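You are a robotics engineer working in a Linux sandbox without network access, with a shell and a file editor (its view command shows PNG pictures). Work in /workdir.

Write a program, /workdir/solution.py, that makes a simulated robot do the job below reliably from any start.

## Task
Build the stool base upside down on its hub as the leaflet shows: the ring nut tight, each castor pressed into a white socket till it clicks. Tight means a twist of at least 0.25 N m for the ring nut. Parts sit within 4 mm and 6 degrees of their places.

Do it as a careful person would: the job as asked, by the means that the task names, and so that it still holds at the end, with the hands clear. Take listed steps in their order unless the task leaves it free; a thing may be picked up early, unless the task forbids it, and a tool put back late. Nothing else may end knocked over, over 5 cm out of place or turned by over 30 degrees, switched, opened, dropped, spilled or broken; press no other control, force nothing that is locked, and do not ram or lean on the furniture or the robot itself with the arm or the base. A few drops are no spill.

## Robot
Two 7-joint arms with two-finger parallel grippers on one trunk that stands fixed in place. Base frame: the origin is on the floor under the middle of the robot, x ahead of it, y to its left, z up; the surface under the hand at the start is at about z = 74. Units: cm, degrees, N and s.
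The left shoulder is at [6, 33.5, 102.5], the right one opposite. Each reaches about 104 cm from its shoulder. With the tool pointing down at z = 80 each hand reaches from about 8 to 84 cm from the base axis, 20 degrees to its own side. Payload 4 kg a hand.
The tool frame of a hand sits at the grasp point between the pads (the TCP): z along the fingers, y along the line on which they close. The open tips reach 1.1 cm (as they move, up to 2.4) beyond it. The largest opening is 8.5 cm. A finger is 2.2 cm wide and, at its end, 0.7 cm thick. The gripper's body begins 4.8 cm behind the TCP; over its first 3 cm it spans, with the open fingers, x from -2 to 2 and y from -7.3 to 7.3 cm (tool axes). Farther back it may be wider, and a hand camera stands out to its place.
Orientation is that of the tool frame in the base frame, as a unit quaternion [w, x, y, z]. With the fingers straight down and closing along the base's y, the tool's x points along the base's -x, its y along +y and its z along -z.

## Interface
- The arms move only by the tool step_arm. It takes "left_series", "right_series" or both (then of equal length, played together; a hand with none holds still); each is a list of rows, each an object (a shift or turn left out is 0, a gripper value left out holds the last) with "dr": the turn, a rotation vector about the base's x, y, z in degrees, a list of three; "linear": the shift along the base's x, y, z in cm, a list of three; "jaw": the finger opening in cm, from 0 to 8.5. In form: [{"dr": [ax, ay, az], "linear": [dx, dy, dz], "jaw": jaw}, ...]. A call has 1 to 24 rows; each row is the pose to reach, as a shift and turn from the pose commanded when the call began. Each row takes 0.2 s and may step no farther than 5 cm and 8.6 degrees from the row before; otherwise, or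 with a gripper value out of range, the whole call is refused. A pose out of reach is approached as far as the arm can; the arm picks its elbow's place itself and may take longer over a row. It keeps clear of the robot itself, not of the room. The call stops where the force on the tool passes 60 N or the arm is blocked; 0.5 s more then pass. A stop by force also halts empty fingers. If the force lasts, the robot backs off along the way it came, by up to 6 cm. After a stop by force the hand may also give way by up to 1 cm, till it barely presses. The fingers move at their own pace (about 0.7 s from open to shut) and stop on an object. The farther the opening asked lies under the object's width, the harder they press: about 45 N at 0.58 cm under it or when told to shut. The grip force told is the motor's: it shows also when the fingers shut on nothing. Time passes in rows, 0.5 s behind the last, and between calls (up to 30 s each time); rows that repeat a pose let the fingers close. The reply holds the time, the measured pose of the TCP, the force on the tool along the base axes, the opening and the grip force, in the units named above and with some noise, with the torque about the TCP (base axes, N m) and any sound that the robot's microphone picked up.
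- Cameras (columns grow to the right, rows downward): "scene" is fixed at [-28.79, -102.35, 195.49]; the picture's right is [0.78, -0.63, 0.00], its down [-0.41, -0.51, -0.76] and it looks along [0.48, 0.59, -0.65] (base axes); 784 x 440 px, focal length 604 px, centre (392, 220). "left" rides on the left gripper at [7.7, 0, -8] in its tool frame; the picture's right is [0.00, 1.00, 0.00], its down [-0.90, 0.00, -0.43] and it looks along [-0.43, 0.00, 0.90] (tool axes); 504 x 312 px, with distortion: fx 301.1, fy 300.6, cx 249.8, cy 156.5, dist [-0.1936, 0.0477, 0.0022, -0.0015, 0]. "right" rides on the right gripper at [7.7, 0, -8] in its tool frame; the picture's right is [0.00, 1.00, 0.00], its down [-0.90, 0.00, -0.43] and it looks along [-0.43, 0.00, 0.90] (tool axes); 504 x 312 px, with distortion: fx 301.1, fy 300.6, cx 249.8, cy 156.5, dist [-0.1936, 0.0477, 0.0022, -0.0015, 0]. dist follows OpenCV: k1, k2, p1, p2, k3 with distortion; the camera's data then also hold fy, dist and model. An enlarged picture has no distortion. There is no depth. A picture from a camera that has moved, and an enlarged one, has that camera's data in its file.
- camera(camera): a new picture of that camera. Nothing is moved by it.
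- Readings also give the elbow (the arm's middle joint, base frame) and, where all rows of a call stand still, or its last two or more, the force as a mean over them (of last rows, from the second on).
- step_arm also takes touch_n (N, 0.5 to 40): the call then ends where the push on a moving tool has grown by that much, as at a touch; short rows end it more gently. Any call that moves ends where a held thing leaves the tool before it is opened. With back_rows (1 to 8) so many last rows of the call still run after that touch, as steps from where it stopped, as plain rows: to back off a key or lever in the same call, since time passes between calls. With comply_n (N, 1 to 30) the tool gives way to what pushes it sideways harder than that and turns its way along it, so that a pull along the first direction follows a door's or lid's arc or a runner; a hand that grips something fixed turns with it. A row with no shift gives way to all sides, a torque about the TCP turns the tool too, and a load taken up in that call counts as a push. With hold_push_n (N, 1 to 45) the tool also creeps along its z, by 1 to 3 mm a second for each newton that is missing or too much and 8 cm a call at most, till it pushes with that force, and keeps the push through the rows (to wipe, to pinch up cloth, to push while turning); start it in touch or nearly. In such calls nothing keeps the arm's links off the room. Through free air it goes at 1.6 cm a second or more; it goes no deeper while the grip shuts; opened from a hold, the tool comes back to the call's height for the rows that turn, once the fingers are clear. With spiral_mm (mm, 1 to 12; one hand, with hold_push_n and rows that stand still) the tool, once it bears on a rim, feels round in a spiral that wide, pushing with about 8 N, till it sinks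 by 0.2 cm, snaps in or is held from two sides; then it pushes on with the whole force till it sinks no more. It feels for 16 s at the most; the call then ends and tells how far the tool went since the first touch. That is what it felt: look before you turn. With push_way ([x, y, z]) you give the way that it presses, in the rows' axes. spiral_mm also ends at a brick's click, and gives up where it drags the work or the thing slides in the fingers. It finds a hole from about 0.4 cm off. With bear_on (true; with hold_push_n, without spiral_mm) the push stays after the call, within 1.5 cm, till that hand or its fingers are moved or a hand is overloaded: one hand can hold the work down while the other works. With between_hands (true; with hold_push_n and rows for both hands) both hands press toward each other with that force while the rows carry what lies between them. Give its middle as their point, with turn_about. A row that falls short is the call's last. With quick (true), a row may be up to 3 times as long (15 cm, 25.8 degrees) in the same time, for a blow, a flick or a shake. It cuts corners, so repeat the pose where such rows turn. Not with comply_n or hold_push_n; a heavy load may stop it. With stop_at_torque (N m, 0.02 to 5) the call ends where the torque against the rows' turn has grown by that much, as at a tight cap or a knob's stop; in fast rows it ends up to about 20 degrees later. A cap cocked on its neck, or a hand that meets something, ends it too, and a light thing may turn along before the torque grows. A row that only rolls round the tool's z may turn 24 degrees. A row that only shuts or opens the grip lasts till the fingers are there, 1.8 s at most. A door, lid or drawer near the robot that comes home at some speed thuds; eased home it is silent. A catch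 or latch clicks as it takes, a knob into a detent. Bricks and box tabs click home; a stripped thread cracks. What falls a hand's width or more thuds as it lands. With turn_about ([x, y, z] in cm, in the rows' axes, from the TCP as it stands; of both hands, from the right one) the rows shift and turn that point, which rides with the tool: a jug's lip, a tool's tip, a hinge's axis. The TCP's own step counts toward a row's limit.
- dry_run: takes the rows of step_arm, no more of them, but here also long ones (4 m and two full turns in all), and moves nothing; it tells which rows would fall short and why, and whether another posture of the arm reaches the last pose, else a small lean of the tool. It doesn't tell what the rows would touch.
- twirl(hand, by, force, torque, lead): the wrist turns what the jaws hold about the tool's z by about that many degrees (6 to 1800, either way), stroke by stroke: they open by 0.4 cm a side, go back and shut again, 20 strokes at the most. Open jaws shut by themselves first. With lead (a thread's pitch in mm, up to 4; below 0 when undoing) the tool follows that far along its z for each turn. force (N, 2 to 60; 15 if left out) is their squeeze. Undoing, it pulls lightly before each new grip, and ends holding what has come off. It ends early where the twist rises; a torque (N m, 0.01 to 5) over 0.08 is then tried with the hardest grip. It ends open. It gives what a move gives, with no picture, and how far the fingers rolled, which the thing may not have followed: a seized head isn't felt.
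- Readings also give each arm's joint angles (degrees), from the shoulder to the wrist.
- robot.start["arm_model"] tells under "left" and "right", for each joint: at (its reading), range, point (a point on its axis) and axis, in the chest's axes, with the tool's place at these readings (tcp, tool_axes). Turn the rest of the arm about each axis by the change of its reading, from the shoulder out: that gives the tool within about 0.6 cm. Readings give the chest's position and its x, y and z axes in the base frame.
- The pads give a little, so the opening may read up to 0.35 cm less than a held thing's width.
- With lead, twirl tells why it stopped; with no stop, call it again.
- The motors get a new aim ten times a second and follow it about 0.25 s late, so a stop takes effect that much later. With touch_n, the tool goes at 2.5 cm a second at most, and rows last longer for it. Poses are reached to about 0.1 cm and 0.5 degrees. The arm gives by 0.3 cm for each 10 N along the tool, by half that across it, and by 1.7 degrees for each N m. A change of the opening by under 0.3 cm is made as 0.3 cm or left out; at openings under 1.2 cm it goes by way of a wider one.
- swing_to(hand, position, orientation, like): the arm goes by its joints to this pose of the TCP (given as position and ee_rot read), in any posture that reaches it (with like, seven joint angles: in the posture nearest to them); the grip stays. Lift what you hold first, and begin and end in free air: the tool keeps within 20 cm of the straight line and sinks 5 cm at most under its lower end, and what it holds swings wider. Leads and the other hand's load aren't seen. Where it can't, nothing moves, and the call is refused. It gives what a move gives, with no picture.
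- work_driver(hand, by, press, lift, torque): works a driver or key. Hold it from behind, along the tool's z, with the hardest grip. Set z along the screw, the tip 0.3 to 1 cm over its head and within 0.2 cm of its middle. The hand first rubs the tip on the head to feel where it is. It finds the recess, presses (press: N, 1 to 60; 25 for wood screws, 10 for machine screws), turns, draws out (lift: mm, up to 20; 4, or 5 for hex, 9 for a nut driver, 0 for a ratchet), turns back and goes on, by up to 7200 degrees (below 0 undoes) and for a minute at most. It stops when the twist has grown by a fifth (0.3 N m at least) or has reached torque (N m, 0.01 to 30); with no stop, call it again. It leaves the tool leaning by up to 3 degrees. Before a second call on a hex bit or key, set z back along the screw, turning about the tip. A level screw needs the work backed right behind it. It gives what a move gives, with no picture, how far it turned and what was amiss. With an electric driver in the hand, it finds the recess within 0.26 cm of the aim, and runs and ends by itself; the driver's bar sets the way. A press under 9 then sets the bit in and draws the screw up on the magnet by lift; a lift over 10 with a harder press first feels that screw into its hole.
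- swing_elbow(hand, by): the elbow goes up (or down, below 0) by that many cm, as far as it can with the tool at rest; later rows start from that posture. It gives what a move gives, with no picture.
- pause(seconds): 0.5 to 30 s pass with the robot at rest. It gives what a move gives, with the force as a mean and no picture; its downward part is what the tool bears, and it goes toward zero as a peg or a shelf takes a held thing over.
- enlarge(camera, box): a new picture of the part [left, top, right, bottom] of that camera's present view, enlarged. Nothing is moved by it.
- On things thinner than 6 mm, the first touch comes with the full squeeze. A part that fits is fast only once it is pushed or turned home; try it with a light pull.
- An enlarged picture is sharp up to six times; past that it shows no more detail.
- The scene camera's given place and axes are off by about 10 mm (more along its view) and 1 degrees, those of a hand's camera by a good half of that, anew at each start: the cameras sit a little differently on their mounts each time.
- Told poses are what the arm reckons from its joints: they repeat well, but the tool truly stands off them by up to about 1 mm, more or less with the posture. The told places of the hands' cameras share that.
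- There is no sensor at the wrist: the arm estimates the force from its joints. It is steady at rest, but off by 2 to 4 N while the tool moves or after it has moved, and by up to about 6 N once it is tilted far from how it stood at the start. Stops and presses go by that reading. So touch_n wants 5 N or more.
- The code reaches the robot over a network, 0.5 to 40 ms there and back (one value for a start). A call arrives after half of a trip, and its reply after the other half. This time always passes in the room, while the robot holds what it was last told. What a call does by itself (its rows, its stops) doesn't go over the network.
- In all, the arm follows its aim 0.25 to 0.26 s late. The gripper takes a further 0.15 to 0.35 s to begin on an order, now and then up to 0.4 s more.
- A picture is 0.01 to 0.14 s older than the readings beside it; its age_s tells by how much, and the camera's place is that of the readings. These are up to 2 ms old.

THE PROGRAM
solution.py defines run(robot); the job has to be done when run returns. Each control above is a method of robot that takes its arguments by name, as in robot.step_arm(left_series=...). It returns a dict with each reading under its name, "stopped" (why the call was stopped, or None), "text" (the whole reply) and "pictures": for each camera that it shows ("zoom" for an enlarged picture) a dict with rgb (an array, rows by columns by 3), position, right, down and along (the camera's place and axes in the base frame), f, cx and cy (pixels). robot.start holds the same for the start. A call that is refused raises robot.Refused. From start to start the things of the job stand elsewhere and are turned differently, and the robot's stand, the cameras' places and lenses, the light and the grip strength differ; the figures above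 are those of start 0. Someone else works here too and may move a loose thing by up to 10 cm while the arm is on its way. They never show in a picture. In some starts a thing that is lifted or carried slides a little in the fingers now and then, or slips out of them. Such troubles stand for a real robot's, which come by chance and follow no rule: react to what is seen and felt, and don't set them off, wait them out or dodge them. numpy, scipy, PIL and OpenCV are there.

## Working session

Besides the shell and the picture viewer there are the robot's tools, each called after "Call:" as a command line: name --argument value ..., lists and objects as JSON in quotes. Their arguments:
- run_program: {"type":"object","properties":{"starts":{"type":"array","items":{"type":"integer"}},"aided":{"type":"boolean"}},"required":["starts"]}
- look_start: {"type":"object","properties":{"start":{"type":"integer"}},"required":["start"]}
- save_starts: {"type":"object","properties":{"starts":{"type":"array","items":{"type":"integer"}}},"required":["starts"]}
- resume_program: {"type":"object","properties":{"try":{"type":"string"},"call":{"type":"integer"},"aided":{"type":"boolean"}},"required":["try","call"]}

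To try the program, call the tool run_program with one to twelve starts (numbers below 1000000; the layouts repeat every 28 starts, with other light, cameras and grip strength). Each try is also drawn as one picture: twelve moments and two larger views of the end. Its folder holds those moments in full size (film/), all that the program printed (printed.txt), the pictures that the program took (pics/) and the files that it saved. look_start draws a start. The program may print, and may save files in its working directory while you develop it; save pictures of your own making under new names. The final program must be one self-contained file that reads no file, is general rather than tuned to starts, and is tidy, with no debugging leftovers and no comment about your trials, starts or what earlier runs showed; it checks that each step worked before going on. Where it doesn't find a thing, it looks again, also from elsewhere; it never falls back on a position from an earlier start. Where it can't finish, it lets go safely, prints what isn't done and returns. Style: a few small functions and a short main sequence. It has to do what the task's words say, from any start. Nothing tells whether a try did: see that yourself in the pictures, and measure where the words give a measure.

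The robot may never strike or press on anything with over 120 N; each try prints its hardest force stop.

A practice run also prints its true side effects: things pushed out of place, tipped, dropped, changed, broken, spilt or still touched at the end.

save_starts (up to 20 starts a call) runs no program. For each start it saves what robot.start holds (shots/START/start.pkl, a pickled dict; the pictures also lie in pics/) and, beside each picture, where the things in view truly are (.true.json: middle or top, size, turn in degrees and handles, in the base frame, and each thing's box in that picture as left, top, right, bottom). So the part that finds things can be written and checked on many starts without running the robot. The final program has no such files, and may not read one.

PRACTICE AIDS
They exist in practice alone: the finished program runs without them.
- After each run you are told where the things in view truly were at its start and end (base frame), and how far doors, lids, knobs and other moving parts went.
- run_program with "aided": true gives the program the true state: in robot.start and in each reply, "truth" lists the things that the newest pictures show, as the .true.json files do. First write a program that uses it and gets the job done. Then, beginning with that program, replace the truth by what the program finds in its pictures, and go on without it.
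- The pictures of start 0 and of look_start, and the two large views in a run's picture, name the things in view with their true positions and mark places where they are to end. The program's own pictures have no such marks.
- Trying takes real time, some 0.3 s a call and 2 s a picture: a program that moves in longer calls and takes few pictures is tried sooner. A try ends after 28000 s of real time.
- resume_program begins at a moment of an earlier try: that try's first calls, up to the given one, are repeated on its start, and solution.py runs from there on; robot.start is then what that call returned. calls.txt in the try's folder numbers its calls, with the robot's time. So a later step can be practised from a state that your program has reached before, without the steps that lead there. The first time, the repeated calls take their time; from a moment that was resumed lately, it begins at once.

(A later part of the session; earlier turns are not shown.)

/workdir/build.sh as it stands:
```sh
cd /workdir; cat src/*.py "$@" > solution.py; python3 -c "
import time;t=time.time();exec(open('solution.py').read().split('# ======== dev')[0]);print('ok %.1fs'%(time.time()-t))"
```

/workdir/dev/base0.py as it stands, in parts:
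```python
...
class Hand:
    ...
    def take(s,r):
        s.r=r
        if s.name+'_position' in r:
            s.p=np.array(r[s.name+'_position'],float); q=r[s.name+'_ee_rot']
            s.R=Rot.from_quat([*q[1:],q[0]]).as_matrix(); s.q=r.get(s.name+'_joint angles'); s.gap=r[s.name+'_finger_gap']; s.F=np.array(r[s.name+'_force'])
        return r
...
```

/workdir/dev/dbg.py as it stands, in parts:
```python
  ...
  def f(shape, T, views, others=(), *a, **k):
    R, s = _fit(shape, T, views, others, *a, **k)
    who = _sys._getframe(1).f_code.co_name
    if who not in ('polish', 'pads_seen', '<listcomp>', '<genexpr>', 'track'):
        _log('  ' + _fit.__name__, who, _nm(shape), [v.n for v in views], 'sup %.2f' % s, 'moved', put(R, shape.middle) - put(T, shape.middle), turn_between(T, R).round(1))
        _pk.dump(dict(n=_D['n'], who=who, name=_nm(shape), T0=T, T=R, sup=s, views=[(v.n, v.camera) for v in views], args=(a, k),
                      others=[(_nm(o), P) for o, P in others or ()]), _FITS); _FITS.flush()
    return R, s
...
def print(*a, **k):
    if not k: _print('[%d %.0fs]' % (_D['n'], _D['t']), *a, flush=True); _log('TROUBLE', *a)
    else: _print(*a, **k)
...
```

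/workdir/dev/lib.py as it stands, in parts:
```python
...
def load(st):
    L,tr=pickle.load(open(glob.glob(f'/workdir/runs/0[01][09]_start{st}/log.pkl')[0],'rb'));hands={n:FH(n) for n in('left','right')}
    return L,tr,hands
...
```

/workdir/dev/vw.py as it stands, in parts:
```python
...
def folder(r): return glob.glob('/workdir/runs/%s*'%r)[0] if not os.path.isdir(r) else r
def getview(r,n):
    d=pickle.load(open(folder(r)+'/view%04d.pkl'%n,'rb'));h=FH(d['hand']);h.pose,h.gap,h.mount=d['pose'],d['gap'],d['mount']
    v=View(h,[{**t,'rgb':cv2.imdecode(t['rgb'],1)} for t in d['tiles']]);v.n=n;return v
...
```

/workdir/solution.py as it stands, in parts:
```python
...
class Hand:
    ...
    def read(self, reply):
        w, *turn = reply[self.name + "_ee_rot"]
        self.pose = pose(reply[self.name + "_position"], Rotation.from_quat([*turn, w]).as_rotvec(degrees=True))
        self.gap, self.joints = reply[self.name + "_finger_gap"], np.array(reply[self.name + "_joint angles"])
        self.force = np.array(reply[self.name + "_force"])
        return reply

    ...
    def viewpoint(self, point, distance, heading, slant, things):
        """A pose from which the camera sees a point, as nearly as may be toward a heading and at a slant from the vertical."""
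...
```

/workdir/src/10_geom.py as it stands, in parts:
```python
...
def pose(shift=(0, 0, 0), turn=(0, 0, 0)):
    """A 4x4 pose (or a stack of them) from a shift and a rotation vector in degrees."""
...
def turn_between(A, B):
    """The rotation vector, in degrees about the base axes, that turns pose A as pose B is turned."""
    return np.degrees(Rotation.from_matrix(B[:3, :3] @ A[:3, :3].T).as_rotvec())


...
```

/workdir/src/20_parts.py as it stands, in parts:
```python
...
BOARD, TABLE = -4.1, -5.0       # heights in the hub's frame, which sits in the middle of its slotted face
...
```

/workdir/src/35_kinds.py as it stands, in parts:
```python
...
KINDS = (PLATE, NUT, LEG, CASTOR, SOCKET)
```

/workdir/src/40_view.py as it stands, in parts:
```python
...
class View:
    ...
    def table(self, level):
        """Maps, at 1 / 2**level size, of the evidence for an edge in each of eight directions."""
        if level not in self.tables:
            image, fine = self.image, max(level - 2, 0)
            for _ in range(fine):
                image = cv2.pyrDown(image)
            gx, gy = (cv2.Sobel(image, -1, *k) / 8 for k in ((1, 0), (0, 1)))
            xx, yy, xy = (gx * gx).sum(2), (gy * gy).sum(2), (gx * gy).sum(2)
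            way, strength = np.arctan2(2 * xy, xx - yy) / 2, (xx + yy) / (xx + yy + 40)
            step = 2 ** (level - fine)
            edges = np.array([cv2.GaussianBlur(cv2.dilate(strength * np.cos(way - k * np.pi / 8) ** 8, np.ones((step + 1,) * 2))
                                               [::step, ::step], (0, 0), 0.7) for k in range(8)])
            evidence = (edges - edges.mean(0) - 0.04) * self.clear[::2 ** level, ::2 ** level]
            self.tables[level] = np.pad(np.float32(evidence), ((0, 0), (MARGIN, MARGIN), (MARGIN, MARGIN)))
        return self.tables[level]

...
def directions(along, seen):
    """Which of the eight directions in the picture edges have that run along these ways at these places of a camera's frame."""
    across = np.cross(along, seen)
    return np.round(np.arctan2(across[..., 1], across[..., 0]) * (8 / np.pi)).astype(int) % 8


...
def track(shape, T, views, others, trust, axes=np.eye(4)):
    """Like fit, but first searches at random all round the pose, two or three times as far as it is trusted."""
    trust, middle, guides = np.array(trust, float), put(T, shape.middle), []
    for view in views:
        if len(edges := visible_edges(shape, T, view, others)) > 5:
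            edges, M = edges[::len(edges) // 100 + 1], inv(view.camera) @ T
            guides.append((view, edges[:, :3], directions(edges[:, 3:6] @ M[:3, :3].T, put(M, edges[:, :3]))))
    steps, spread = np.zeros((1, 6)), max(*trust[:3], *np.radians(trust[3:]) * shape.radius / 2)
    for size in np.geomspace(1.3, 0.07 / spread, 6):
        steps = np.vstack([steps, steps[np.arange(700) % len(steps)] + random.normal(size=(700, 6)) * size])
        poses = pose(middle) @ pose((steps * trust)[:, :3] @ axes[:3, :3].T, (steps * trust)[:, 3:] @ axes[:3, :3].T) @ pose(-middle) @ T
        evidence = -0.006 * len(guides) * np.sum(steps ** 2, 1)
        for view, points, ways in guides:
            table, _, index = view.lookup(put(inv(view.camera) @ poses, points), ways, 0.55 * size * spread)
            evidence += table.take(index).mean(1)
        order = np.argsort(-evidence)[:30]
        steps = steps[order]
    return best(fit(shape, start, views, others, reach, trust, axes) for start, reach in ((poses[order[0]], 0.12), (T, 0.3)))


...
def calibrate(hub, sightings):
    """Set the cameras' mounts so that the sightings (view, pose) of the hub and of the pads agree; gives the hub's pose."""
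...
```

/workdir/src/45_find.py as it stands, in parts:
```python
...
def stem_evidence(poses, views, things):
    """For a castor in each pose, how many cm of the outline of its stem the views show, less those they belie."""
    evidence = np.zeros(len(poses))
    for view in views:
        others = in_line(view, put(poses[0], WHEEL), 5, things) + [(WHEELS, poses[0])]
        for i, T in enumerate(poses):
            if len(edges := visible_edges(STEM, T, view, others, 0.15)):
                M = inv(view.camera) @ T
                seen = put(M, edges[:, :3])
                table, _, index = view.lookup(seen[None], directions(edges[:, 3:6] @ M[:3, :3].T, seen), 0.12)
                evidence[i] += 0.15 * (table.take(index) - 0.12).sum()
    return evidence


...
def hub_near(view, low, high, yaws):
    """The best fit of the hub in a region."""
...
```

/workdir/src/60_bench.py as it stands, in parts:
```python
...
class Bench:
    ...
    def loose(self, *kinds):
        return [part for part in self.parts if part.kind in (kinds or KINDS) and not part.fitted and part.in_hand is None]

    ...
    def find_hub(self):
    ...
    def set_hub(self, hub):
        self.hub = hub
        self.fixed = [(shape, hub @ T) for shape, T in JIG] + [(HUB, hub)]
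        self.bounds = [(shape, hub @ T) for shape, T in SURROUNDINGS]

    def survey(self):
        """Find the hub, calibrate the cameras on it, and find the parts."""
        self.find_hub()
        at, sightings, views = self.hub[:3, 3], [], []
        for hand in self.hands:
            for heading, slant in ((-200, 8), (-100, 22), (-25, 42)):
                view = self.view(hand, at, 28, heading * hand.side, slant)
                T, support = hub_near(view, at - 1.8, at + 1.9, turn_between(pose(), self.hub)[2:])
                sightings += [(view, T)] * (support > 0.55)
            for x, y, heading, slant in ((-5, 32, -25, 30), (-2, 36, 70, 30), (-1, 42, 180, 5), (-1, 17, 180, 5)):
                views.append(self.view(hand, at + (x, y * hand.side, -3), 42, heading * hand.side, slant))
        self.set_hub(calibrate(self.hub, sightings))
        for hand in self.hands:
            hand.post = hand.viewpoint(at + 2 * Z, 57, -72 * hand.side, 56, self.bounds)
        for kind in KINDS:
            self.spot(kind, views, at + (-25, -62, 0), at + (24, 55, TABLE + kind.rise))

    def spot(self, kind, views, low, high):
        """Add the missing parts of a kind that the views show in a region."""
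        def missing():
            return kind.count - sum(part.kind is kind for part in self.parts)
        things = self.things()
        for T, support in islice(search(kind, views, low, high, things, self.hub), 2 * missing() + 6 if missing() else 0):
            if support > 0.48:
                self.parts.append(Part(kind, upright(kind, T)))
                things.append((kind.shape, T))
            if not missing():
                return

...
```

```bash
cd /workdir/dev && cat > t_mem.py <<'E'
from vw import *
import resource
print('import',resource.getrusage(0)[2]/1e3)
ns=[int(f[-8:-4]) for f in sorted(glob.glob(folder('013')+'/view*.pkl'))][:15]
vs=[getview('013',n) for n in ns];print(vs[0].size,resource.getrusage(0)[2]/1e3)
S=pickle.load(open(folder('013')+'/state0106.pkl','rb'))
for v in vs: v.hand.mount=S['mounts'][v.hand.name=='right']
class R: start=pickle.load(open('/workdir/shots/2/start.pkl','rb'))
b=Bench(R);b.set_hub(S['hub']);at=b.hub[:3,3];views=vs[4:8]+vs[11:15]
for kind in KINDS:
    t=time.time();b.spot(kind, views, at + (-25, -62, 0), at + (24, 55, TABLE + kind.rise));print(kind.name,len(b.loose(kind)),'%.1fs'%(time.time()-t),resource.getrusage(0)[2]/1e3)
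print([list(v.tables) for v in views])
for kind in KINDS:
    p=b.loose(kind)[0];b.parts.remove(p);spot=p.middle*(1,1,0)+74.9*Z
    t=time.time();b.spot(kind, views[4:7] if spot[1]<0 else views[:3], spot - (19, 19, 0), spot + (19, 19, 7.5));print(kind.name,len(b.loose(kind)),'%.1fs'%(time.time()-t),resource.getrusage(0)[2]/1e3)
E
python3 t_mem.py
```

```text
import 135.292
[969 601] 292.464
plate 1 6.6s 377.436
ring nut 1 0.3s 377.564
leg 5 4.8s 395.148
castor 5 10.5s 429.4
socket 5 2.5s 453.064
[[1, 2, 3], [2, 3, 1], [1, 2, 3], [1, 2, 3], [2, 1, 3], [2, 1, 3], [2, 1, 3], [1, 2, 3]]
plate 1 0.7s 453.064
ring nut 1 0.2s 453.064
leg 5 0.9s 453.064
castor 5 1.1s 453.064
socket 5 0.6s 477.052
```

```bash
cd /workdir && python3 - <<'E'
p='src/40_view.py'; s=open(p).read()
s=s.replace('''"""Maps, at 1 / 2**level size, of the evidence for an edge in each of eight directions."""''','''"""Maps, at 1 / 2**level size, of the evidence in per cent for an edge in each of eight directions."""''')
s=s.replace("np.pad(np.float32(evidence), ","np.pad(np.int8(np.round(100 * evidence)), ")
s=s.replace("evidence = -0.006 * len(guides)","evidence = -0.6 * len(guides)")
open(p,'w').write(s)
p='src/45_find.py'; s=open(p).read()
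s=s.replace("evidence[i] += 0.15 * (table.take(index) - 0.12).sum()","evidence[i] += 0.15 * (table.take(index) / 100 - 0.12).sum()")
open(p,'w').write(s)
p='src/60_bench.py'; s=open(p).read()
old=s[s.index("    def survey(self"):s.index("    def spot(self")]
new='''    def calibrate(self):
        """Calibrate both cameras on the hub, and choose the posts from which they watch it."""
        at, sightings = self.hub[:3, 3], []
        for hand, (heading, slant) in product(self.hands, ((-25, 42), (-100, 22), (-200, 8))):
            view = self.view(hand, at, 28, heading * hand.side, slant)
            T, support = hub_near(view, at - 1.8, at + 1.9, turn_between(pose(), self.hub)[2:])
            sightings += [(view, T)] * (support > 0.55)
        self.set_hub(calibrate(self.hub, sightings))
        for hand in self.hands:
            hand.post = hand.viewpoint(at + 2 * Z, 57, -72 * hand.side, 56, self.bounds)

    def survey(self):
        """Find the hub and the parts."""
        self.find_hub()
        self.calibrate()
        at = self.hub[:3, 3]
        views = [self.view(hand, at + (x, y * hand.side, -3), 42, heading * hand.side, slant) for hand in self.hands[::-1]
                 for x, y, heading, slant in ((-1, 17, 180, 5), (-1, 42, 180, 5), (-2, 36, 70, 30), (-5, 32, -25, 30))]
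        for kind in KINDS:
            self.spot(kind, views, at + (-25, -62, 0), at + (24, 55, TABLE + kind.rise))

'''
new=new.replace("((-25, 42), (-100, 22), (-200, 8))","((-200, 8), (-100, 22), (-25, 42))").replace("((-1, 17, 180, 5), (-1, 42, 180, 5), (-2, 36, 70, 30), (-5, 32, -25, 30))","((-5, 32, -25, 30), (-2, 36, 70, 30), (-1, 42, 180, 5), (-1, 17, 180, 5))")
s=s.replace(old,new)
open(p,'w').write(s)
E
cd dev; sed -i 's/vs=\[getview(.013.,n) for n in ns\]/ns=ns[4:8]+ns[11:15];vs=[getview("013",n) for n in ns]/; s/views=vs\[4:8\]+vs\[11:15\]/views=vs/' t_mem.py; python3 t_mem.py; cd ..; bash build.sh dev/dbg.py
```

```text
import 135.18
[969 601] 237.804
plate 1 8.4s 285.032
ring nut 1 0.5s 285.032
leg 5 6.4s 290.088
castor 5 14.0s 294.724
socket 5 3.2s 345.392
[[1, 2, 3], [2, 3, 1], [1, 2, 3], [1, 2, 3], [2, 1, 3], [2, 1, 3], [2, 1, 3], [1, 2, 3]]
plate 1 1.0s 345.392
ring nut 1 0.2s 345.392
leg 5 1.2s 345.392
castor 5 1.3s 345.392
socket 5 0.7s 363.808
ok 3.7s
```

```bash
cd /workdir; ls; cat build.sh; wc -l src/*.py
```

```text
build.sh
dev
dumpraw.py
mont.py
pics
raw
runs
shots
solution.py
src
start0
v
cd /workdir; cat src/*.py "$@" > solution.py; python3 -c "
import time;t=time.time();exec(open('solution.py').read().split('# ======== dev')[0]);print('ok %.1fs'%(time.time()-t))"
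  203 src/10_geom.py
  121 src/20_parts.py
   42 src/30_arm.py
   96 src/35_kinds.py
  248 src/40_view.py
  153 src/45_find.py
  146 src/50_hand.py
  341 src/60_bench.py
  145 src/70_job.py
 1495 total
```

```bash
cd /workdir; cat src/10_geom.py src/20_parts.py src/30_arm.py src/35_kinds.py
```

```text
from collections import namedtuple
from functools import cached_property, lru_cache
from heapq import heappop, heappush
from itertools import islice, product

import cv2
import numpy as np
from scipy.optimize import least_squares
from scipy.spatial import ConvexHull
from scipy.spatial.transform import Rotation

# ---------------------------------------------------------------- poses

X, Y, Z = np.eye(3)
norm, inv = np.linalg.norm, np.linalg.inv
random = np.random.default_rng(0)


def unit(v):
    return v / np.maximum(norm(v, axis=-1, keepdims=True), 1e-9)


def pose(shift=(0, 0, 0), turn=(0, 0, 0)):
    """A 4x4 pose (or a stack of them) from a shift and a rotation vector in degrees."""
    shift, turn = np.broadcast_arrays(np.array(shift, float), np.array(turn, float))
    T = np.zeros(shift.shape[:-1] + (4, 4))
    T[..., :3, :3] = Rotation.from_rotvec(np.radians(turn).reshape(-1, 3)).as_matrix().reshape(shift.shape + (3,))
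    T[..., :3, 3], T[..., 3, 3] = shift, 1
    return T


def frame(origin, axes):
    return pose(origin, Rotation.from_matrix(np.transpose(axes)).as_rotvec(degrees=True))


def spin(axis, degrees):
    return pose(turn=np.multiply.outer(degrees, axis))


def put(T, points):
    """Points of the frame T in its parent frame."""
    points = np.asarray(points, float)
    return points @ np.swapaxes(T[..., :3, :3], -1, -2) + (T[..., None, :3, 3] if points.ndim > 1 else T[..., :3, 3])


def turn_between(A, B):
    """The rotation vector, in degrees about the base axes, that turns pose A as pose B is turned."""
    return np.degrees(Rotation.from_matrix(B[:3, :3] @ A[:3, :3].T).as_rotvec())


def angle(u, v):
    return np.degrees(np.arccos(np.clip(np.sum(unit(u) * unit(v), -1), -1, 1)))


def raised(T, by):
    return pose(np.multiply.outer(by, Z)) @ T


def turned_about(T, point, turn):
    return pose(point) @ pose(turn=turn) @ pose(-np.asarray(point)) @ T


# ---------------------------------------------------------------- solids

SIGHTS = np.array([(np.sqrt(1 - z * z) * np.cos(2.39996 * k), np.sqrt(1 - z * z) * np.sin(2.39996 * k), z)
                   for k, z in enumerate(np.linspace(-0.995, 0.995, 160))])      # directions spread evenly all round


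def flat_distance(*outlines, pad=3.0, cell=0.02):
    """The signed distance to a flat region, as a function of its two coordinates."""
    corners = np.vstack(outlines)
    low = corners.min(0) - pad
    size = ((corners.max(0) + pad - low) / cell).astype(int)
    inside = np.zeros(size[::-1], np.uint8)
    for outline in outlines:
        cv2.fillPoly(inside, [np.round((outline - low) / cell * 16).astype(np.int32)], 1, shift=4)
    table = (cv2.distanceTransform(1 - inside, cv2.DIST_L2, 5) - cv2.distanceTransform(inside, cv2.DIST_L2, 5)) * cell

    def distance(u, v):
        i, j = (u - low[0]) / cell + 0.5, (v - low[1]) / cell + 0.5
        ci, cj = np.clip(i, 0, size[0] - 1), np.clip(j, 0, size[1] - 1)
        return table[cj.astype(int), ci.astype(int)] + np.maximum(abs(i - ci), abs(j - cj)) * cell
    return distance


def edge_rows(a, b, n1, n2, spacing=0.2):
    """Samples of the edges a-b: place, direction, the normals of both faces, and length."""
    a, b, n1, n2 = (v.reshape(-1, 3) for v in np.broadcast_arrays(a, b, n1, n2))
    length = norm(b - a, axis=1)
    count = np.ceil(length / spacing - 0.017).astype(int)
    i = np.repeat(np.arange(len(a)), count)
    part = (np.arange(len(i)) - np.repeat(np.cumsum(count) - count, count) + 0.5) / count[i]
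    return np.c_[a[i] + (b - a)[i] * part[:, None], unit(b - a)[i], n1[i], n2[i], length[i] / count[i]]


def lathe(profile, sides=48):
    """A closed (radius, height) profile, anticlockwise, turned about z."""
    profile = np.array(profile, float)
    flat = flat_distance(profile, profile * [-1, 1])
    a = np.arange(sides) * 2 * np.pi / sides
    step = unit(np.roll(profile, -1, 0) - profile)

    def ring(r, z, a):
        return np.stack(np.broadcast_arrays(r[:, None] * np.cos(a), r[:, None] * np.sin(a), z[:, None]), -1)
    V, N = ring(*profile.T, a), ring(step[:, 1], -step[:, 0], a + np.pi / sides)
    wall = (abs(step[:, 1]) > 0.05) & (profile[:, 0] + np.roll(profile[:, 0], -1) > 0)
    edges = np.vstack([edge_rows(V, np.roll(V, -1, 1), N, np.roll(N, 1, 0)),
                       edge_rows(V[wall], np.roll(V, -1, 0)[wall], N[wall], np.roll(N, 1, 1)[wall])])
    return lambda p: flat(np.hypot(p[..., 0], p[..., 1]), p[..., 2]), edges


def prism(outline, low, high, bore=0.0):
    """An anticlockwise outline drawn out along z, with a round bore if one is given."""
    outline = np.array(outline, float)
    flat = flat_distance(outline)
    A, B = (np.c_[outline, np.full(len(outline), z)] for z in (low, high))
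    N = unit(np.cross(np.roll(A, -1, 0) - A, Z))
    edges = np.vstack([edge_rows(A, np.roll(A, -1, 0), N, -Z), edge_rows(B, np.roll(B, -1, 0), N, Z),
                       edge_rows(A, B, N, np.roll(N, 1, 0))])

    def distance(p):
        d = np.maximum(flat(p[..., 0], p[..., 1]), np.maximum(low - p[..., 2], p[..., 2] - high))
        return np.maximum(d, bore - np.hypot(p[..., 0], p[..., 1])) if bore else d
    return distance, edges


def hull(corners):
    corners = np.array(corners, float)
    h = ConvexHull(corners)
    face, k = np.nonzero(h.neighbors > np.arange(len(h.neighbors))[:, None])
    n1, n2 = h.equations[face, :3], h.equations[h.neighbors[face, k], :3]
    bent = angle(n1, n2) > 2
    a, b = corners[h.simplices[face, (k + 1) % 3]], corners[h.simplices[face, (k + 2) % 3]]
    planes = np.unique(h.equations.round(4), axis=0)
    return lambda p: (p @ planes[:, :3].T + planes[:, 3]).max(-1), edge_rows(a[bent], b[bent], n1[bent], n2[bent])


def box(xs, ys, zs):
    return hull([(x, y, z) for x in xs for y in ys for z in zs])


def placed(solid, T):
    distance, e = solid
    back, R = inv(T), T[:3, :3].T
    return lambda p: distance(put(back, p)), np.c_[put(T, e[:, :3]), e[:, 3:6] @ R, e[:, 6:9] @ R, e[:, 9:12] @ R, e[:, 12]]


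class Shape:
    """A union of solids, with samples of its edges and faces."""

    def __init__(self, *solids, grain=0.35, middle=None):
        self.solids, self.grain = [distance for distance, _ in solids], grain
        edges = np.vstack([edges for _, edges in solids])
        at, n1, n2 = edges[:, :3], edges[:, 6:9], edges[:, 9:12]
        bare = [self.distance(at + 0.08 * a - 0.05 * unit(b - a * np.sum(a * b, 1)[:, None])) > 0.01
                for a, b in ((n1, n2), (n2, n1))]
        self.edges = edges[bare[0] & bare[1]]
        self.sharp = angle(self.edges[:, 6:9], self.edges[:, 9:12]) > 25
        self.low, self.high = edges[:, :3].min(0), edges[:, :3].max(0)
        self.middle = (self.low + self.high) / 2 if middle is None else middle
        self.radius = norm(edges[:, :3] - self.middle, axis=1).max()

    def distance(self, points):
        return np.min([distance(points) for distance in self.solids], axis=0)

    @cached_property
    def corners(self):
        """The outermost points in many directions."""
        return self.edges[np.unique((self.edges[:, :3] @ SIGHTS[::3].T).argmax(0)), :3]

    @cached_property
    def skin(self):
        """Points all over the surface."""
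        count = int(np.clip(np.prod(self.high - self.low + 1) / self.grain ** 3 * 3, 6000, 60000))
        p = random.uniform(self.low - 0.5, self.high + 0.5, (count, 3))
        for _ in range(3):
            normal = unit(np.stack([self.distance(p + d) - self.distance(p - d) for d in 0.06 * np.eye(3)], 1))
            p = p - normal * self.distance(p)[:, None]
        p = np.vstack([self.corners, p[abs(self.distance(p)) < 0.03]])
        return p[np.unique(np.round(p / self.grain), axis=0, return_index=True)[1]]

    def hides(self, points, eye, margin=-0.06):
        """Which of the points this shape hides from the eye (all in its own frame)."""
        way = unit(eye - points)
        with np.errstate(divide="ignore", invalid="ignore"):
            t = np.stack([(self.low - points) / way, (self.high - points) / way])
        near, far = np.maximum(t.min(0).max(1), 0.15), t.max(0).min(1)
        hidden = near < far
        steps = near[hidden, None] + (far - near)[hidden, None] * np.linspace(0, 1, 24) ** 1.3
        hidden[hidden] = self.distance(points[hidden, None] + way[hidden, None] * steps[..., None]).min(1) < margin
        return hidden

    def outline(self, eye, spacing):
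        """Indices of evenly spaced samples of the edges and contours that the eye sees."""
        e = self.edges
        sight = unit(eye - e[:, :3])
        a, b = np.sum(sight * e[:, 6:9], 1), np.sum(sight * e[:, 9:12], 1)
        i = np.flatnonzero((a * b < 0) | (self.sharp & (a > 0) & (b > 0)))
        run = np.cumsum(e[i, 12] * norm(np.cross(e[i, 3:6], sight[i]), axis=1)) // spacing
        i = i[np.diff(run, prepend=-1) > 0]
        return i[~self.hides(e[i, :3], eye)]


# ---------------------------------------------------------------- the kit, its jig and the gripper

BOARD, TABLE = -4.1, -5.0       # heights in the hub's frame, which sits in the middle of its slotted face
TENON, BOSS = 3.04, np.array([16.0, 0, 2.43])   # radius of a seated leg's tip; the mouth of its bore, in its frame
SURFACE = 74.0                  # about how high the table is
PLAY = 1.3                      # how much wider than a part the fingers open
WHEEL = np.array([1.29, 0, 2.7])                # a castor's axle, from the underside of its stem's collar


def disc(radius, low, high, bore=0.0):
    return lathe([(bore, low), (radius, low), (radius, high), (bore, high)])


def hub_shape():
    arc = np.radians(np.linspace(6.7, 65.3, 11))
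    slot = [(4.06, -0.61), (4.06, -1.07), (3.02, -1.07), (3.02, 1.07), (4.06, 1.07), (4.06, 0.61)]
    fifth = np.pad(np.vstack([slot, 5.2 * np.c_[np.cos(arc), np.sin(arc)]]), ((0, 0), (0, 1)))
    distance, edges = prism(put(spin(Z, 72 * np.arange(5)), fifth).reshape(-1, 3)[:, :2], BOARD, 0)
    return Shape((distance, edges[edges[:, 2] > -3.2]),
                 lathe([(1.86, -0.2), (2.29, -0.2), (2.29, 2.86), (2.05, 3.1), (1.86, 3.1)]))


def leg_shape():
    def section(x, half, top, low):
        rim = ((half, top), (half, (top + 2 * low) / 3), (0.68 * half, low + 0.1), (0, low))
        return [(x, side * y, z) for side in (-1, 1) for y, z in rim]
    head = [(x, side * y, z) for side in (-1, 1) for x, y, z in
            ((0, 1.03, 0), (1, 1.03, 0), (0, 1.03, -3.1), (1, 1.03, -3.1), (0.1, 0.9, -3.36), (0.9, 0.9, -3.36))]
    knee = section(4.85, 1.5, 0.255, -3.22)
    boss = lathe([(0, -3.18), (1.3, -3.18), (1.545, -2.88), (1.545, 0), (0.93, 0), (0.83, -0.1), (0.83, -2.2), (0, -2.2)])
    return Shape(hull(head), box((0.9, 2.35), (-0.58, 0.58), (-3.36, 0)), hull(section(2.25, 1.5, 0, -3.36) + knee),
                 hull(knee + section(15.1, 1.08, 2.24, -0.54)), placed(boss, pose(BOSS)), grain=0.6)


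def nut_shape():
    a = np.radians(np.arange(0, 360, 5))
    r = 3.0 + 0.12 * np.cos(6 * a) - 0.03 * np.cos(12 * a)
    return Shape(prism(np.c_[r * np.cos(a), r * np.sin(a)], -0.9, 0.9, 2.34), disc(2.6, -0.9, 0.9, 2.34), grain=0.5)


def castor_solids():
    """The wheels, and the neck and stem."""
    axle = pose(WHEEL, (90, 0, 0))
    tyre = lathe([(1.55, 0.71), (2.0, 0.71), (2.0, 1.93), (1.83, 2.1), (1.55, 2.1)])
    stem = lathe([(0, -1.9), (0.37, -1.9), (0.52, -1.6), (0.52, 0), (0.9, 0), (0.9, 0.32), (0, 0.32)])
    return ([placed(tyre, axle), placed(tyre, axle @ spin(X, 180)), placed(disc(1.56, -2.13, 2.13), axle), placed(disc(1.8, -0.8, 0.8), axle)],
            [disc(0.71, 0.3, 2.9), stem])


def plate_shape():
    return Shape(lathe([(2.33, 0), (5, 0), (5, 0.25), (2.83, 0.25), (2.83, 1.12), (2.33, 1.12)], 64), grain=0.6)


def socket_shape():
    return Shape(lathe([(0.54, -1.99), (0.69, -1.99), (0.8, -1.82), (0.8, 0), (1.15, 0), (1.15, 0.41), (0.7, 0.41), (0.54, 0.25)]), grain=0.3)


WHEELS, STEM = (Shape(*solids) for solids in castor_solids())
HUB, SEATS = hub_shape(), spin(Z, 72 * np.arange(5)) @ pose(TENON * X)
RAIL_HOLES = np.array([(x, y, BOARD) for y, xs in ((-42.5, (-17.2, -10, -2.8)), (-35.2, (-17.2, -10))) for x in xs])


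def jig():
    """The table and the fixed things on it, as (shape, pose in the hub's frame)."""
    ground = Shape(box((-19.5, 22.2), (-44.7, 45), (-2, 0)), box((-25, 45), (-100, 80), (-5, TABLE - BOARD)))
    cradle = Shape(box((-1.6, 1.6), (-2.6, 2.6), (0, 3.25)), box((-1.6, 1.6), (1.9, 2.6), (0, 3.95)),
                   box((-1.6, 1.6), (-2.6, -1.9), (0, 3.95)))
    block, peg = Shape(box((-1.8, 1.8), (-1.5, 1.5), (0, 2.7))), Shape(disc(0.42, 0, 1))
    bush = Shape(prism([(-1.3, -1.5), (1.3, -1.5), (1.3, 1.5), (-1.3, 1.5)], 0, 2.1, 0.7))
    bar = Shape(box((1.2, 6), (-1.5, 1.5), (0, 2.1)))
    return [(ground, pose(BOARD * Z)), *((bush, T) for T in pose(RAIL_HOLES)), *((bar, T) for T in pose(RAIL_HOLES[[0, 1, 3]])),
            *((cradle, spin(Z, 72 * k) @ pose((19, 0, BOARD))) for k in range(5)),
            *((block, pose((6.1 * k - 17.25, 40, BOARD))) for k in range(5)),
            *((peg, pose((5.7, 4.3 * k - 42.7, BOARD))) for k in range(5))]


def surroundings():
    """Where the leaflet's stand and the laundry are beyond the board, in the hub's frame: the hands keep out of there."""
    leaflet = hull([(x, y, z) for y in (-34, 38) for x, z in ((23.2, TABLE), (45, TABLE), (31, 23), (45, 23))])
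    laundry = hull([(x, y, z) for x in (-22, 22) for y, z in ((-60.5, TABLE), (-61, TABLE + 2), (-66, 5), (-100, 5), (-100, TABLE))])
    return [(Shape(leaflet), pose()), (Shape(laundry), pose()), (Shape(box((26, 45), (-100, -47), (TABLE, 3))), pose())]


JIG, SURROUNDINGS = jig(), surroundings()


def tip_reach(gap):
    """How far the finger tips stand beyond the TCP at this opening."""
    return np.sqrt(5.7 ** 2 - (gap / 2 - 0.5) ** 2) - 3.25


def finger_corners(gap):
    """The corners of the convex pieces of both fingers, in the tool's frame."""
    y, tip = gap / 2, tip_reach(gap)
    elbow_y, elbow_z = 6.3 + 0.12 * gap, -6.6 - 0.25 * gap
    pad = [(x * w, y + d, tip - z) for x in (-1, 1) for d in (0, 0.66) for w, z in ((0.75, 0), (1, 0.11), (1.1, 0.36), (1.1, 3.75))]
    back = [(x, y + d, tip + z) for x in (-0.75, 0.75) for d, z in ((0.6, -0.65), (1.15, -0.65), (1.3, -1.1), (1.3, -4), (0.6, -4))]
    knuckle = [(x, y + d, tip + z) for x in (-1.5, 1.5) for d, z in ((0.1, -3.9), (1.5, -3.9), (3.1, -4.7), (3.1, -5.6), (0.1, -5.6))]
    links = [(x, *yz) for x in (-1.95, 1.95) for yz in
             ((y + 0.1, tip - 5.6), (y + 3.1, tip - 5.3), (elbow_y, elbow_z), (elbow_y - 1, elbow_z - 0.8), (0.5, -8))]
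    return [np.array(piece) * (1, side, 1) for side in (-1, 1) for piece in (pad, back, knuckle, links)]


@lru_cache(None)
def fingers(gap):
    return Shape(*map(hull, finger_corners(gap)), grain=0.55)


def hand_points(gap):
    """Points all over the gripper, its camera and the wrist, in the tool's frame."""
    points = fingers(round(gap, 1)).skin
    return np.vstack([points[(points[:, 2] > -3.5) | (np.arange(len(points)) % 3 == 0)], WRIST.skin])


WRIST = Shape(box((-1.5, 1.5), (-4.2, 4.2), (-10.5, -4.8)), disc(3.8, -20, -10.4), disc(4.8, -35.5, -20),
              box((-5.5, -3.1), (-1.7, 1.7), (-12, -8.4)), box((3.7, 7.8), (-4.6, 4.6), (-16.5, -14)),
              hull([(x, y, z) for y in (-1.7, 1.7) for x, z in ((6.4, -9.6), (8.9, -8.5), (9.9, -10.7), (7.7, -11.8), (3.7, -12.4))]),
              grain=1.5)
ELBOW_ROOM = Shape(box((-10, 15), (-13, 13), (-45, 7)))     # what one hand leaves free round the other


# ---------------------------------------------------------------- arm kinematics

SHOULDER, UPPER, FORE, HAND = np.array([6, 33, 102.5]), 42.08, 31.44, 30.95
JOINT_RANGE = np.array([175, 126, 175, 145, 175, 117, 175])
DOWN = np.diag([-1.0, 1, -1, 1])        # fingers down, camera on the robot's side
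LENS = np.array([[0, -0.9024, -0.431, 7.7], [1, 0, 0, 0], [0, -0.431, 0.9024, -8], [0, 0, 0, 1]])
LENS_TILT = 25.5


def tool_pose(at, heading=0.0, lean=0.0):
    """The fingers at a place, leaning from the vertical toward a heading; the camera is on the other side."""
    return pose(at) @ spin(Z, heading) @ spin(Y, -np.asarray(lean)) @ DOWN


def postures(side, T, swivels=(0, -20, 20, -45, 45)):
    """For tool poses (n, 4, 4): joint angles (n, k, 7) and how far each posture is from a limit, in degrees."""
    tx, tz = T[:, None, :3, 0], T[:, None, :3, 2]
    to_wrist = T[:, None, :3, 3] - HAND * tz - SHOULDER * (1, side, 1)
    far, way = norm(to_wrist, axis=-1, keepdims=True), unit(to_wrist)
    along = (UPPER ** 2 - FORE ** 2 + far ** 2) / (2 * far)
    up, swivel = unit(Z - way[..., 2:] * way), np.radians(swivels)[:, None]
    out = np.cos(swivel) * up + np.sin(swivel) * np.cross(way, up)
    elbow = along * way + np.sqrt(np.maximum(UPPER ** 2 - along ** 2, 0.1)) * out
    links = [np.broadcast_to(Z, elbow.shape), unit(elbow), unit(to_wrist - elbow), np.broadcast_to(tz, elbow.shape)]
    hinges = [Y] + [unit(np.cross(a, b)) for a, b in zip(links, links[1:])] + [np.cross(tx, tz)]
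    q = []
    for i, link in enumerate(links):
        roll = np.arctan2(np.sum(np.cross(hinges[i], hinges[i + 1]) * link, -1), np.sum(hinges[i] * hinges[i + 1], -1))
        q += [np.degrees(roll) * side * (-1 if i == 0 else 1)] + [angle(link, after) for after in links[i + 1:i + 2]]
    q = np.stack(q, -1)
    slack = np.minimum((JOINT_RANGE - abs(q)).min(-1), 5 * (UPPER + FORE - far[..., 0]))
    return q, np.minimum(slack, 90 - q[..., 1])


def forward(model, q):
    """The tool's poses, in the chest's frame, at joint angles (n, 7)."""
    T = np.eye(4)
    for at, point, axis, angles in zip(model["at"], model["point"], model["axis"], q.T):
        T = T @ pose(point) @ spin(np.array(axis), angles - at) @ pose(-np.array(point))
    return T @ frame(model["tcp"], model["tool_axes"])


# ---------------------------------------------------------------- the kinds of parts

def resting(shape, tilts, yaw_step):
    """A shape in each tilt at every yaw, with its middle over the origin and its lowest point on it."""
    turns = (spin(Z, np.arange(0, 360, yaw_step))[:, None] @ np.array(tilts)).reshape(-1, 4, 4)
    shifts = -put(turns, shape.middle)
    shifts[:, 2] = -put(turns, shape.edges[::3, :3])[..., 2].min(1)
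    return pose(shifts) @ turns


Grip = namedtuple("Grip", "pose width cost exact")      # the tool's pose is in the part's frame


def grips(at, width, bite, headings, leans, cost=0.0, per_lean=0.0, exact=True, turn=(0, 0, 0)):
    """Grips across a point of a part, with the finger tips a bite beyond it; only exact ones do for fitting it."""
    return [Grip(pose(at, turn) @ tool_pose((0, 0, 0), heading, lean) @ pose((bite - tip_reach(width)) * Z),
                 width, cost + per_lean * abs(lean), exact) for heading in headings for lean in leans]


def leg_grips():
    for x, z, width, cost in ((3.8, -0.9, 3.0, 0), (6.3, -0.5, 2.9, 0.5), (9.5, 0.1, 2.65, 2)):
        for heading in (0, 180):
            yield from grips((x, 0, z), width, 1.3, [heading], LEANS, cost + heading / 360, 0.02)
        for skew in (-22, -12, 12, 22):
            yield from grips((x, 0, z), width + 0.3, 1.1, [0, 180], [-25, -10, 10], abs(skew) / 4, 0, False, skew * X)


def castor_grips():
    all_round = range(-180, 180, 8)
    yield from grips(WHEEL, 4.3, 1.3, [0, 180], all_round)
    yield from grips(WHEEL, 4.3, 0.6, [0, 180], all_round, 1.5)
    yield from grips(WHEEL, 4.3, -0.5, [0, 180], all_round[::2], 3, exact=False)
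    yield from grips(WHEEL, 4.0, 1.6, [90, 270], range(-120, 121, 15), 3)
    for side, roll in product((-1, 1), range(0, 180, 15)):
        yield from grips(WHEEL + 1.7 * side * Y, 4.0, 0.6, [90, 270], all_round[::3], 5, 0, False, roll * Y)


def socket_grips():
    yield from grips((0, 0, 0.2), 2.3, 0.55, ROUND, LEANS, 0, 0.02)
    yield from grips((0, 0, 0.2), 2.3, 0.3, ROUND, [-50, -35, 35, 50], 2.5)
    yield from grips((0, 0, -1.2), 1.6, 0.35, ROUND, [-135, -110, 110, 135], 4, exact=False)


class Kind:
    """A kind of part: its colour against the board's, how it may lie or be put down, and how it may be gripped."""

    def __init__(self, name, count, shape, tolerance, colour, rests, stands, grips, rise=1.6, tilt=3, yaw=5):
        self.name, self.count, self.shape, self.tolerance = name, count, shape, tolerance
        self.colour, self.rise, self.trust = colour, rise, (0.3, 0.3, 0.12, tilt, tilt, yaw)
        self.grips = [grip for grip in grips if shape.distance(put(grip.pose, hand_points(grip.width + PLAY))).min() > 0.05]
        rests = [resting(shape, *rest) for rest in rests]
        self.turns, self.rests = np.vstack(rests), np.repeat(range(len(rests)), [len(rest) for rest in rests])
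        self.stands = np.vstack([resting(shape, [tilt], 30) for tilt, _ in stands])
        self.stand_costs = np.repeat([cost for _, cost in stands], 12)


def dark(light, warmth, redness):
    return (light < -0.4) & (warmth < -0.15) & (redness > -0.45)


def white(light, warmth, redness):
    return (light > -0.05) & (warmth < -0.17)


def bright(light, warmth, redness):
    return light > -0.5


def red(light, warmth, redness):
    return redness > 0.45


ROUND, LEANS = range(0, 360, 20), range(-45, 46, 15)
LEG = Kind("leg", 5, leg_shape(), 0.5, dark,
           rests=[(spin(Y, [0, 9, 16]), 9), (spin(X, [90, -90]), 9), ([spin(X, 180) @ spin(Y, 8)], 9)],
           stands=[(spin(Y, 11), 0)],
           grips=leg_grips())
PLATE = Kind("plate", 1, plate_shape(), 0.35, bright,
             rests=[(spin(X, [0]), 360), (spin(X, [15]), 60), (spin(X, [170]), 60)],
             stands=[(pose(), 0)],
             grips=grips((0, 0, 0.75), 5.66, 0.35, ROUND, [0]) + grips((0, 0, 0.9), 5.66, 0.25, ROUND, [-15, 15], 2))
NUT = Kind("ring nut", 1, nut_shape(), 0.3, red,
           rests=[(spin(Z, [0, 15, 30, 45]), 360), (spin(X, [20, 45, 90]), 30)],
           stands=[(pose(), 0)],
           grips=grips((0, 0, 0.15), 6.25, 0.55, range(0, 360, 30), [-25, -12, 0, 12, 25], 0, 0.1))
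SOCKET = Kind("socket", 5, socket_shape(), 0.17, white, tilt=1.5,
              rests=[(spin(X, [0]), 360), (spin(X, [180]), 360), (spin(X, [79]), 20)],
              stands=[(pose(), 0), (spin(X, 79), 6)],
              grips=socket_grips())
CASTOR = Kind("castor", 5, Shape(*sum(castor_solids(), []), grain=0.5, middle=WHEEL), 0.3, dark, rise=2.8,
              rests=[(spin(Y, [-95, 0, 180]), 20), (spin(X, [90, 60, 30, -30]) @ spin(Y, -95), 30)],
              stands=[(spin(Y, -95), 0), (spin(Y, 62), 1), (spin(X, 90), 3), (spin(X, -90), 3), (spin(Y, -130), 5), (spin(Y, 100), 5)],
              grips=castor_grips())
KINDS = (PLATE, NUT, LEG, CASTOR, SOCKET)
```

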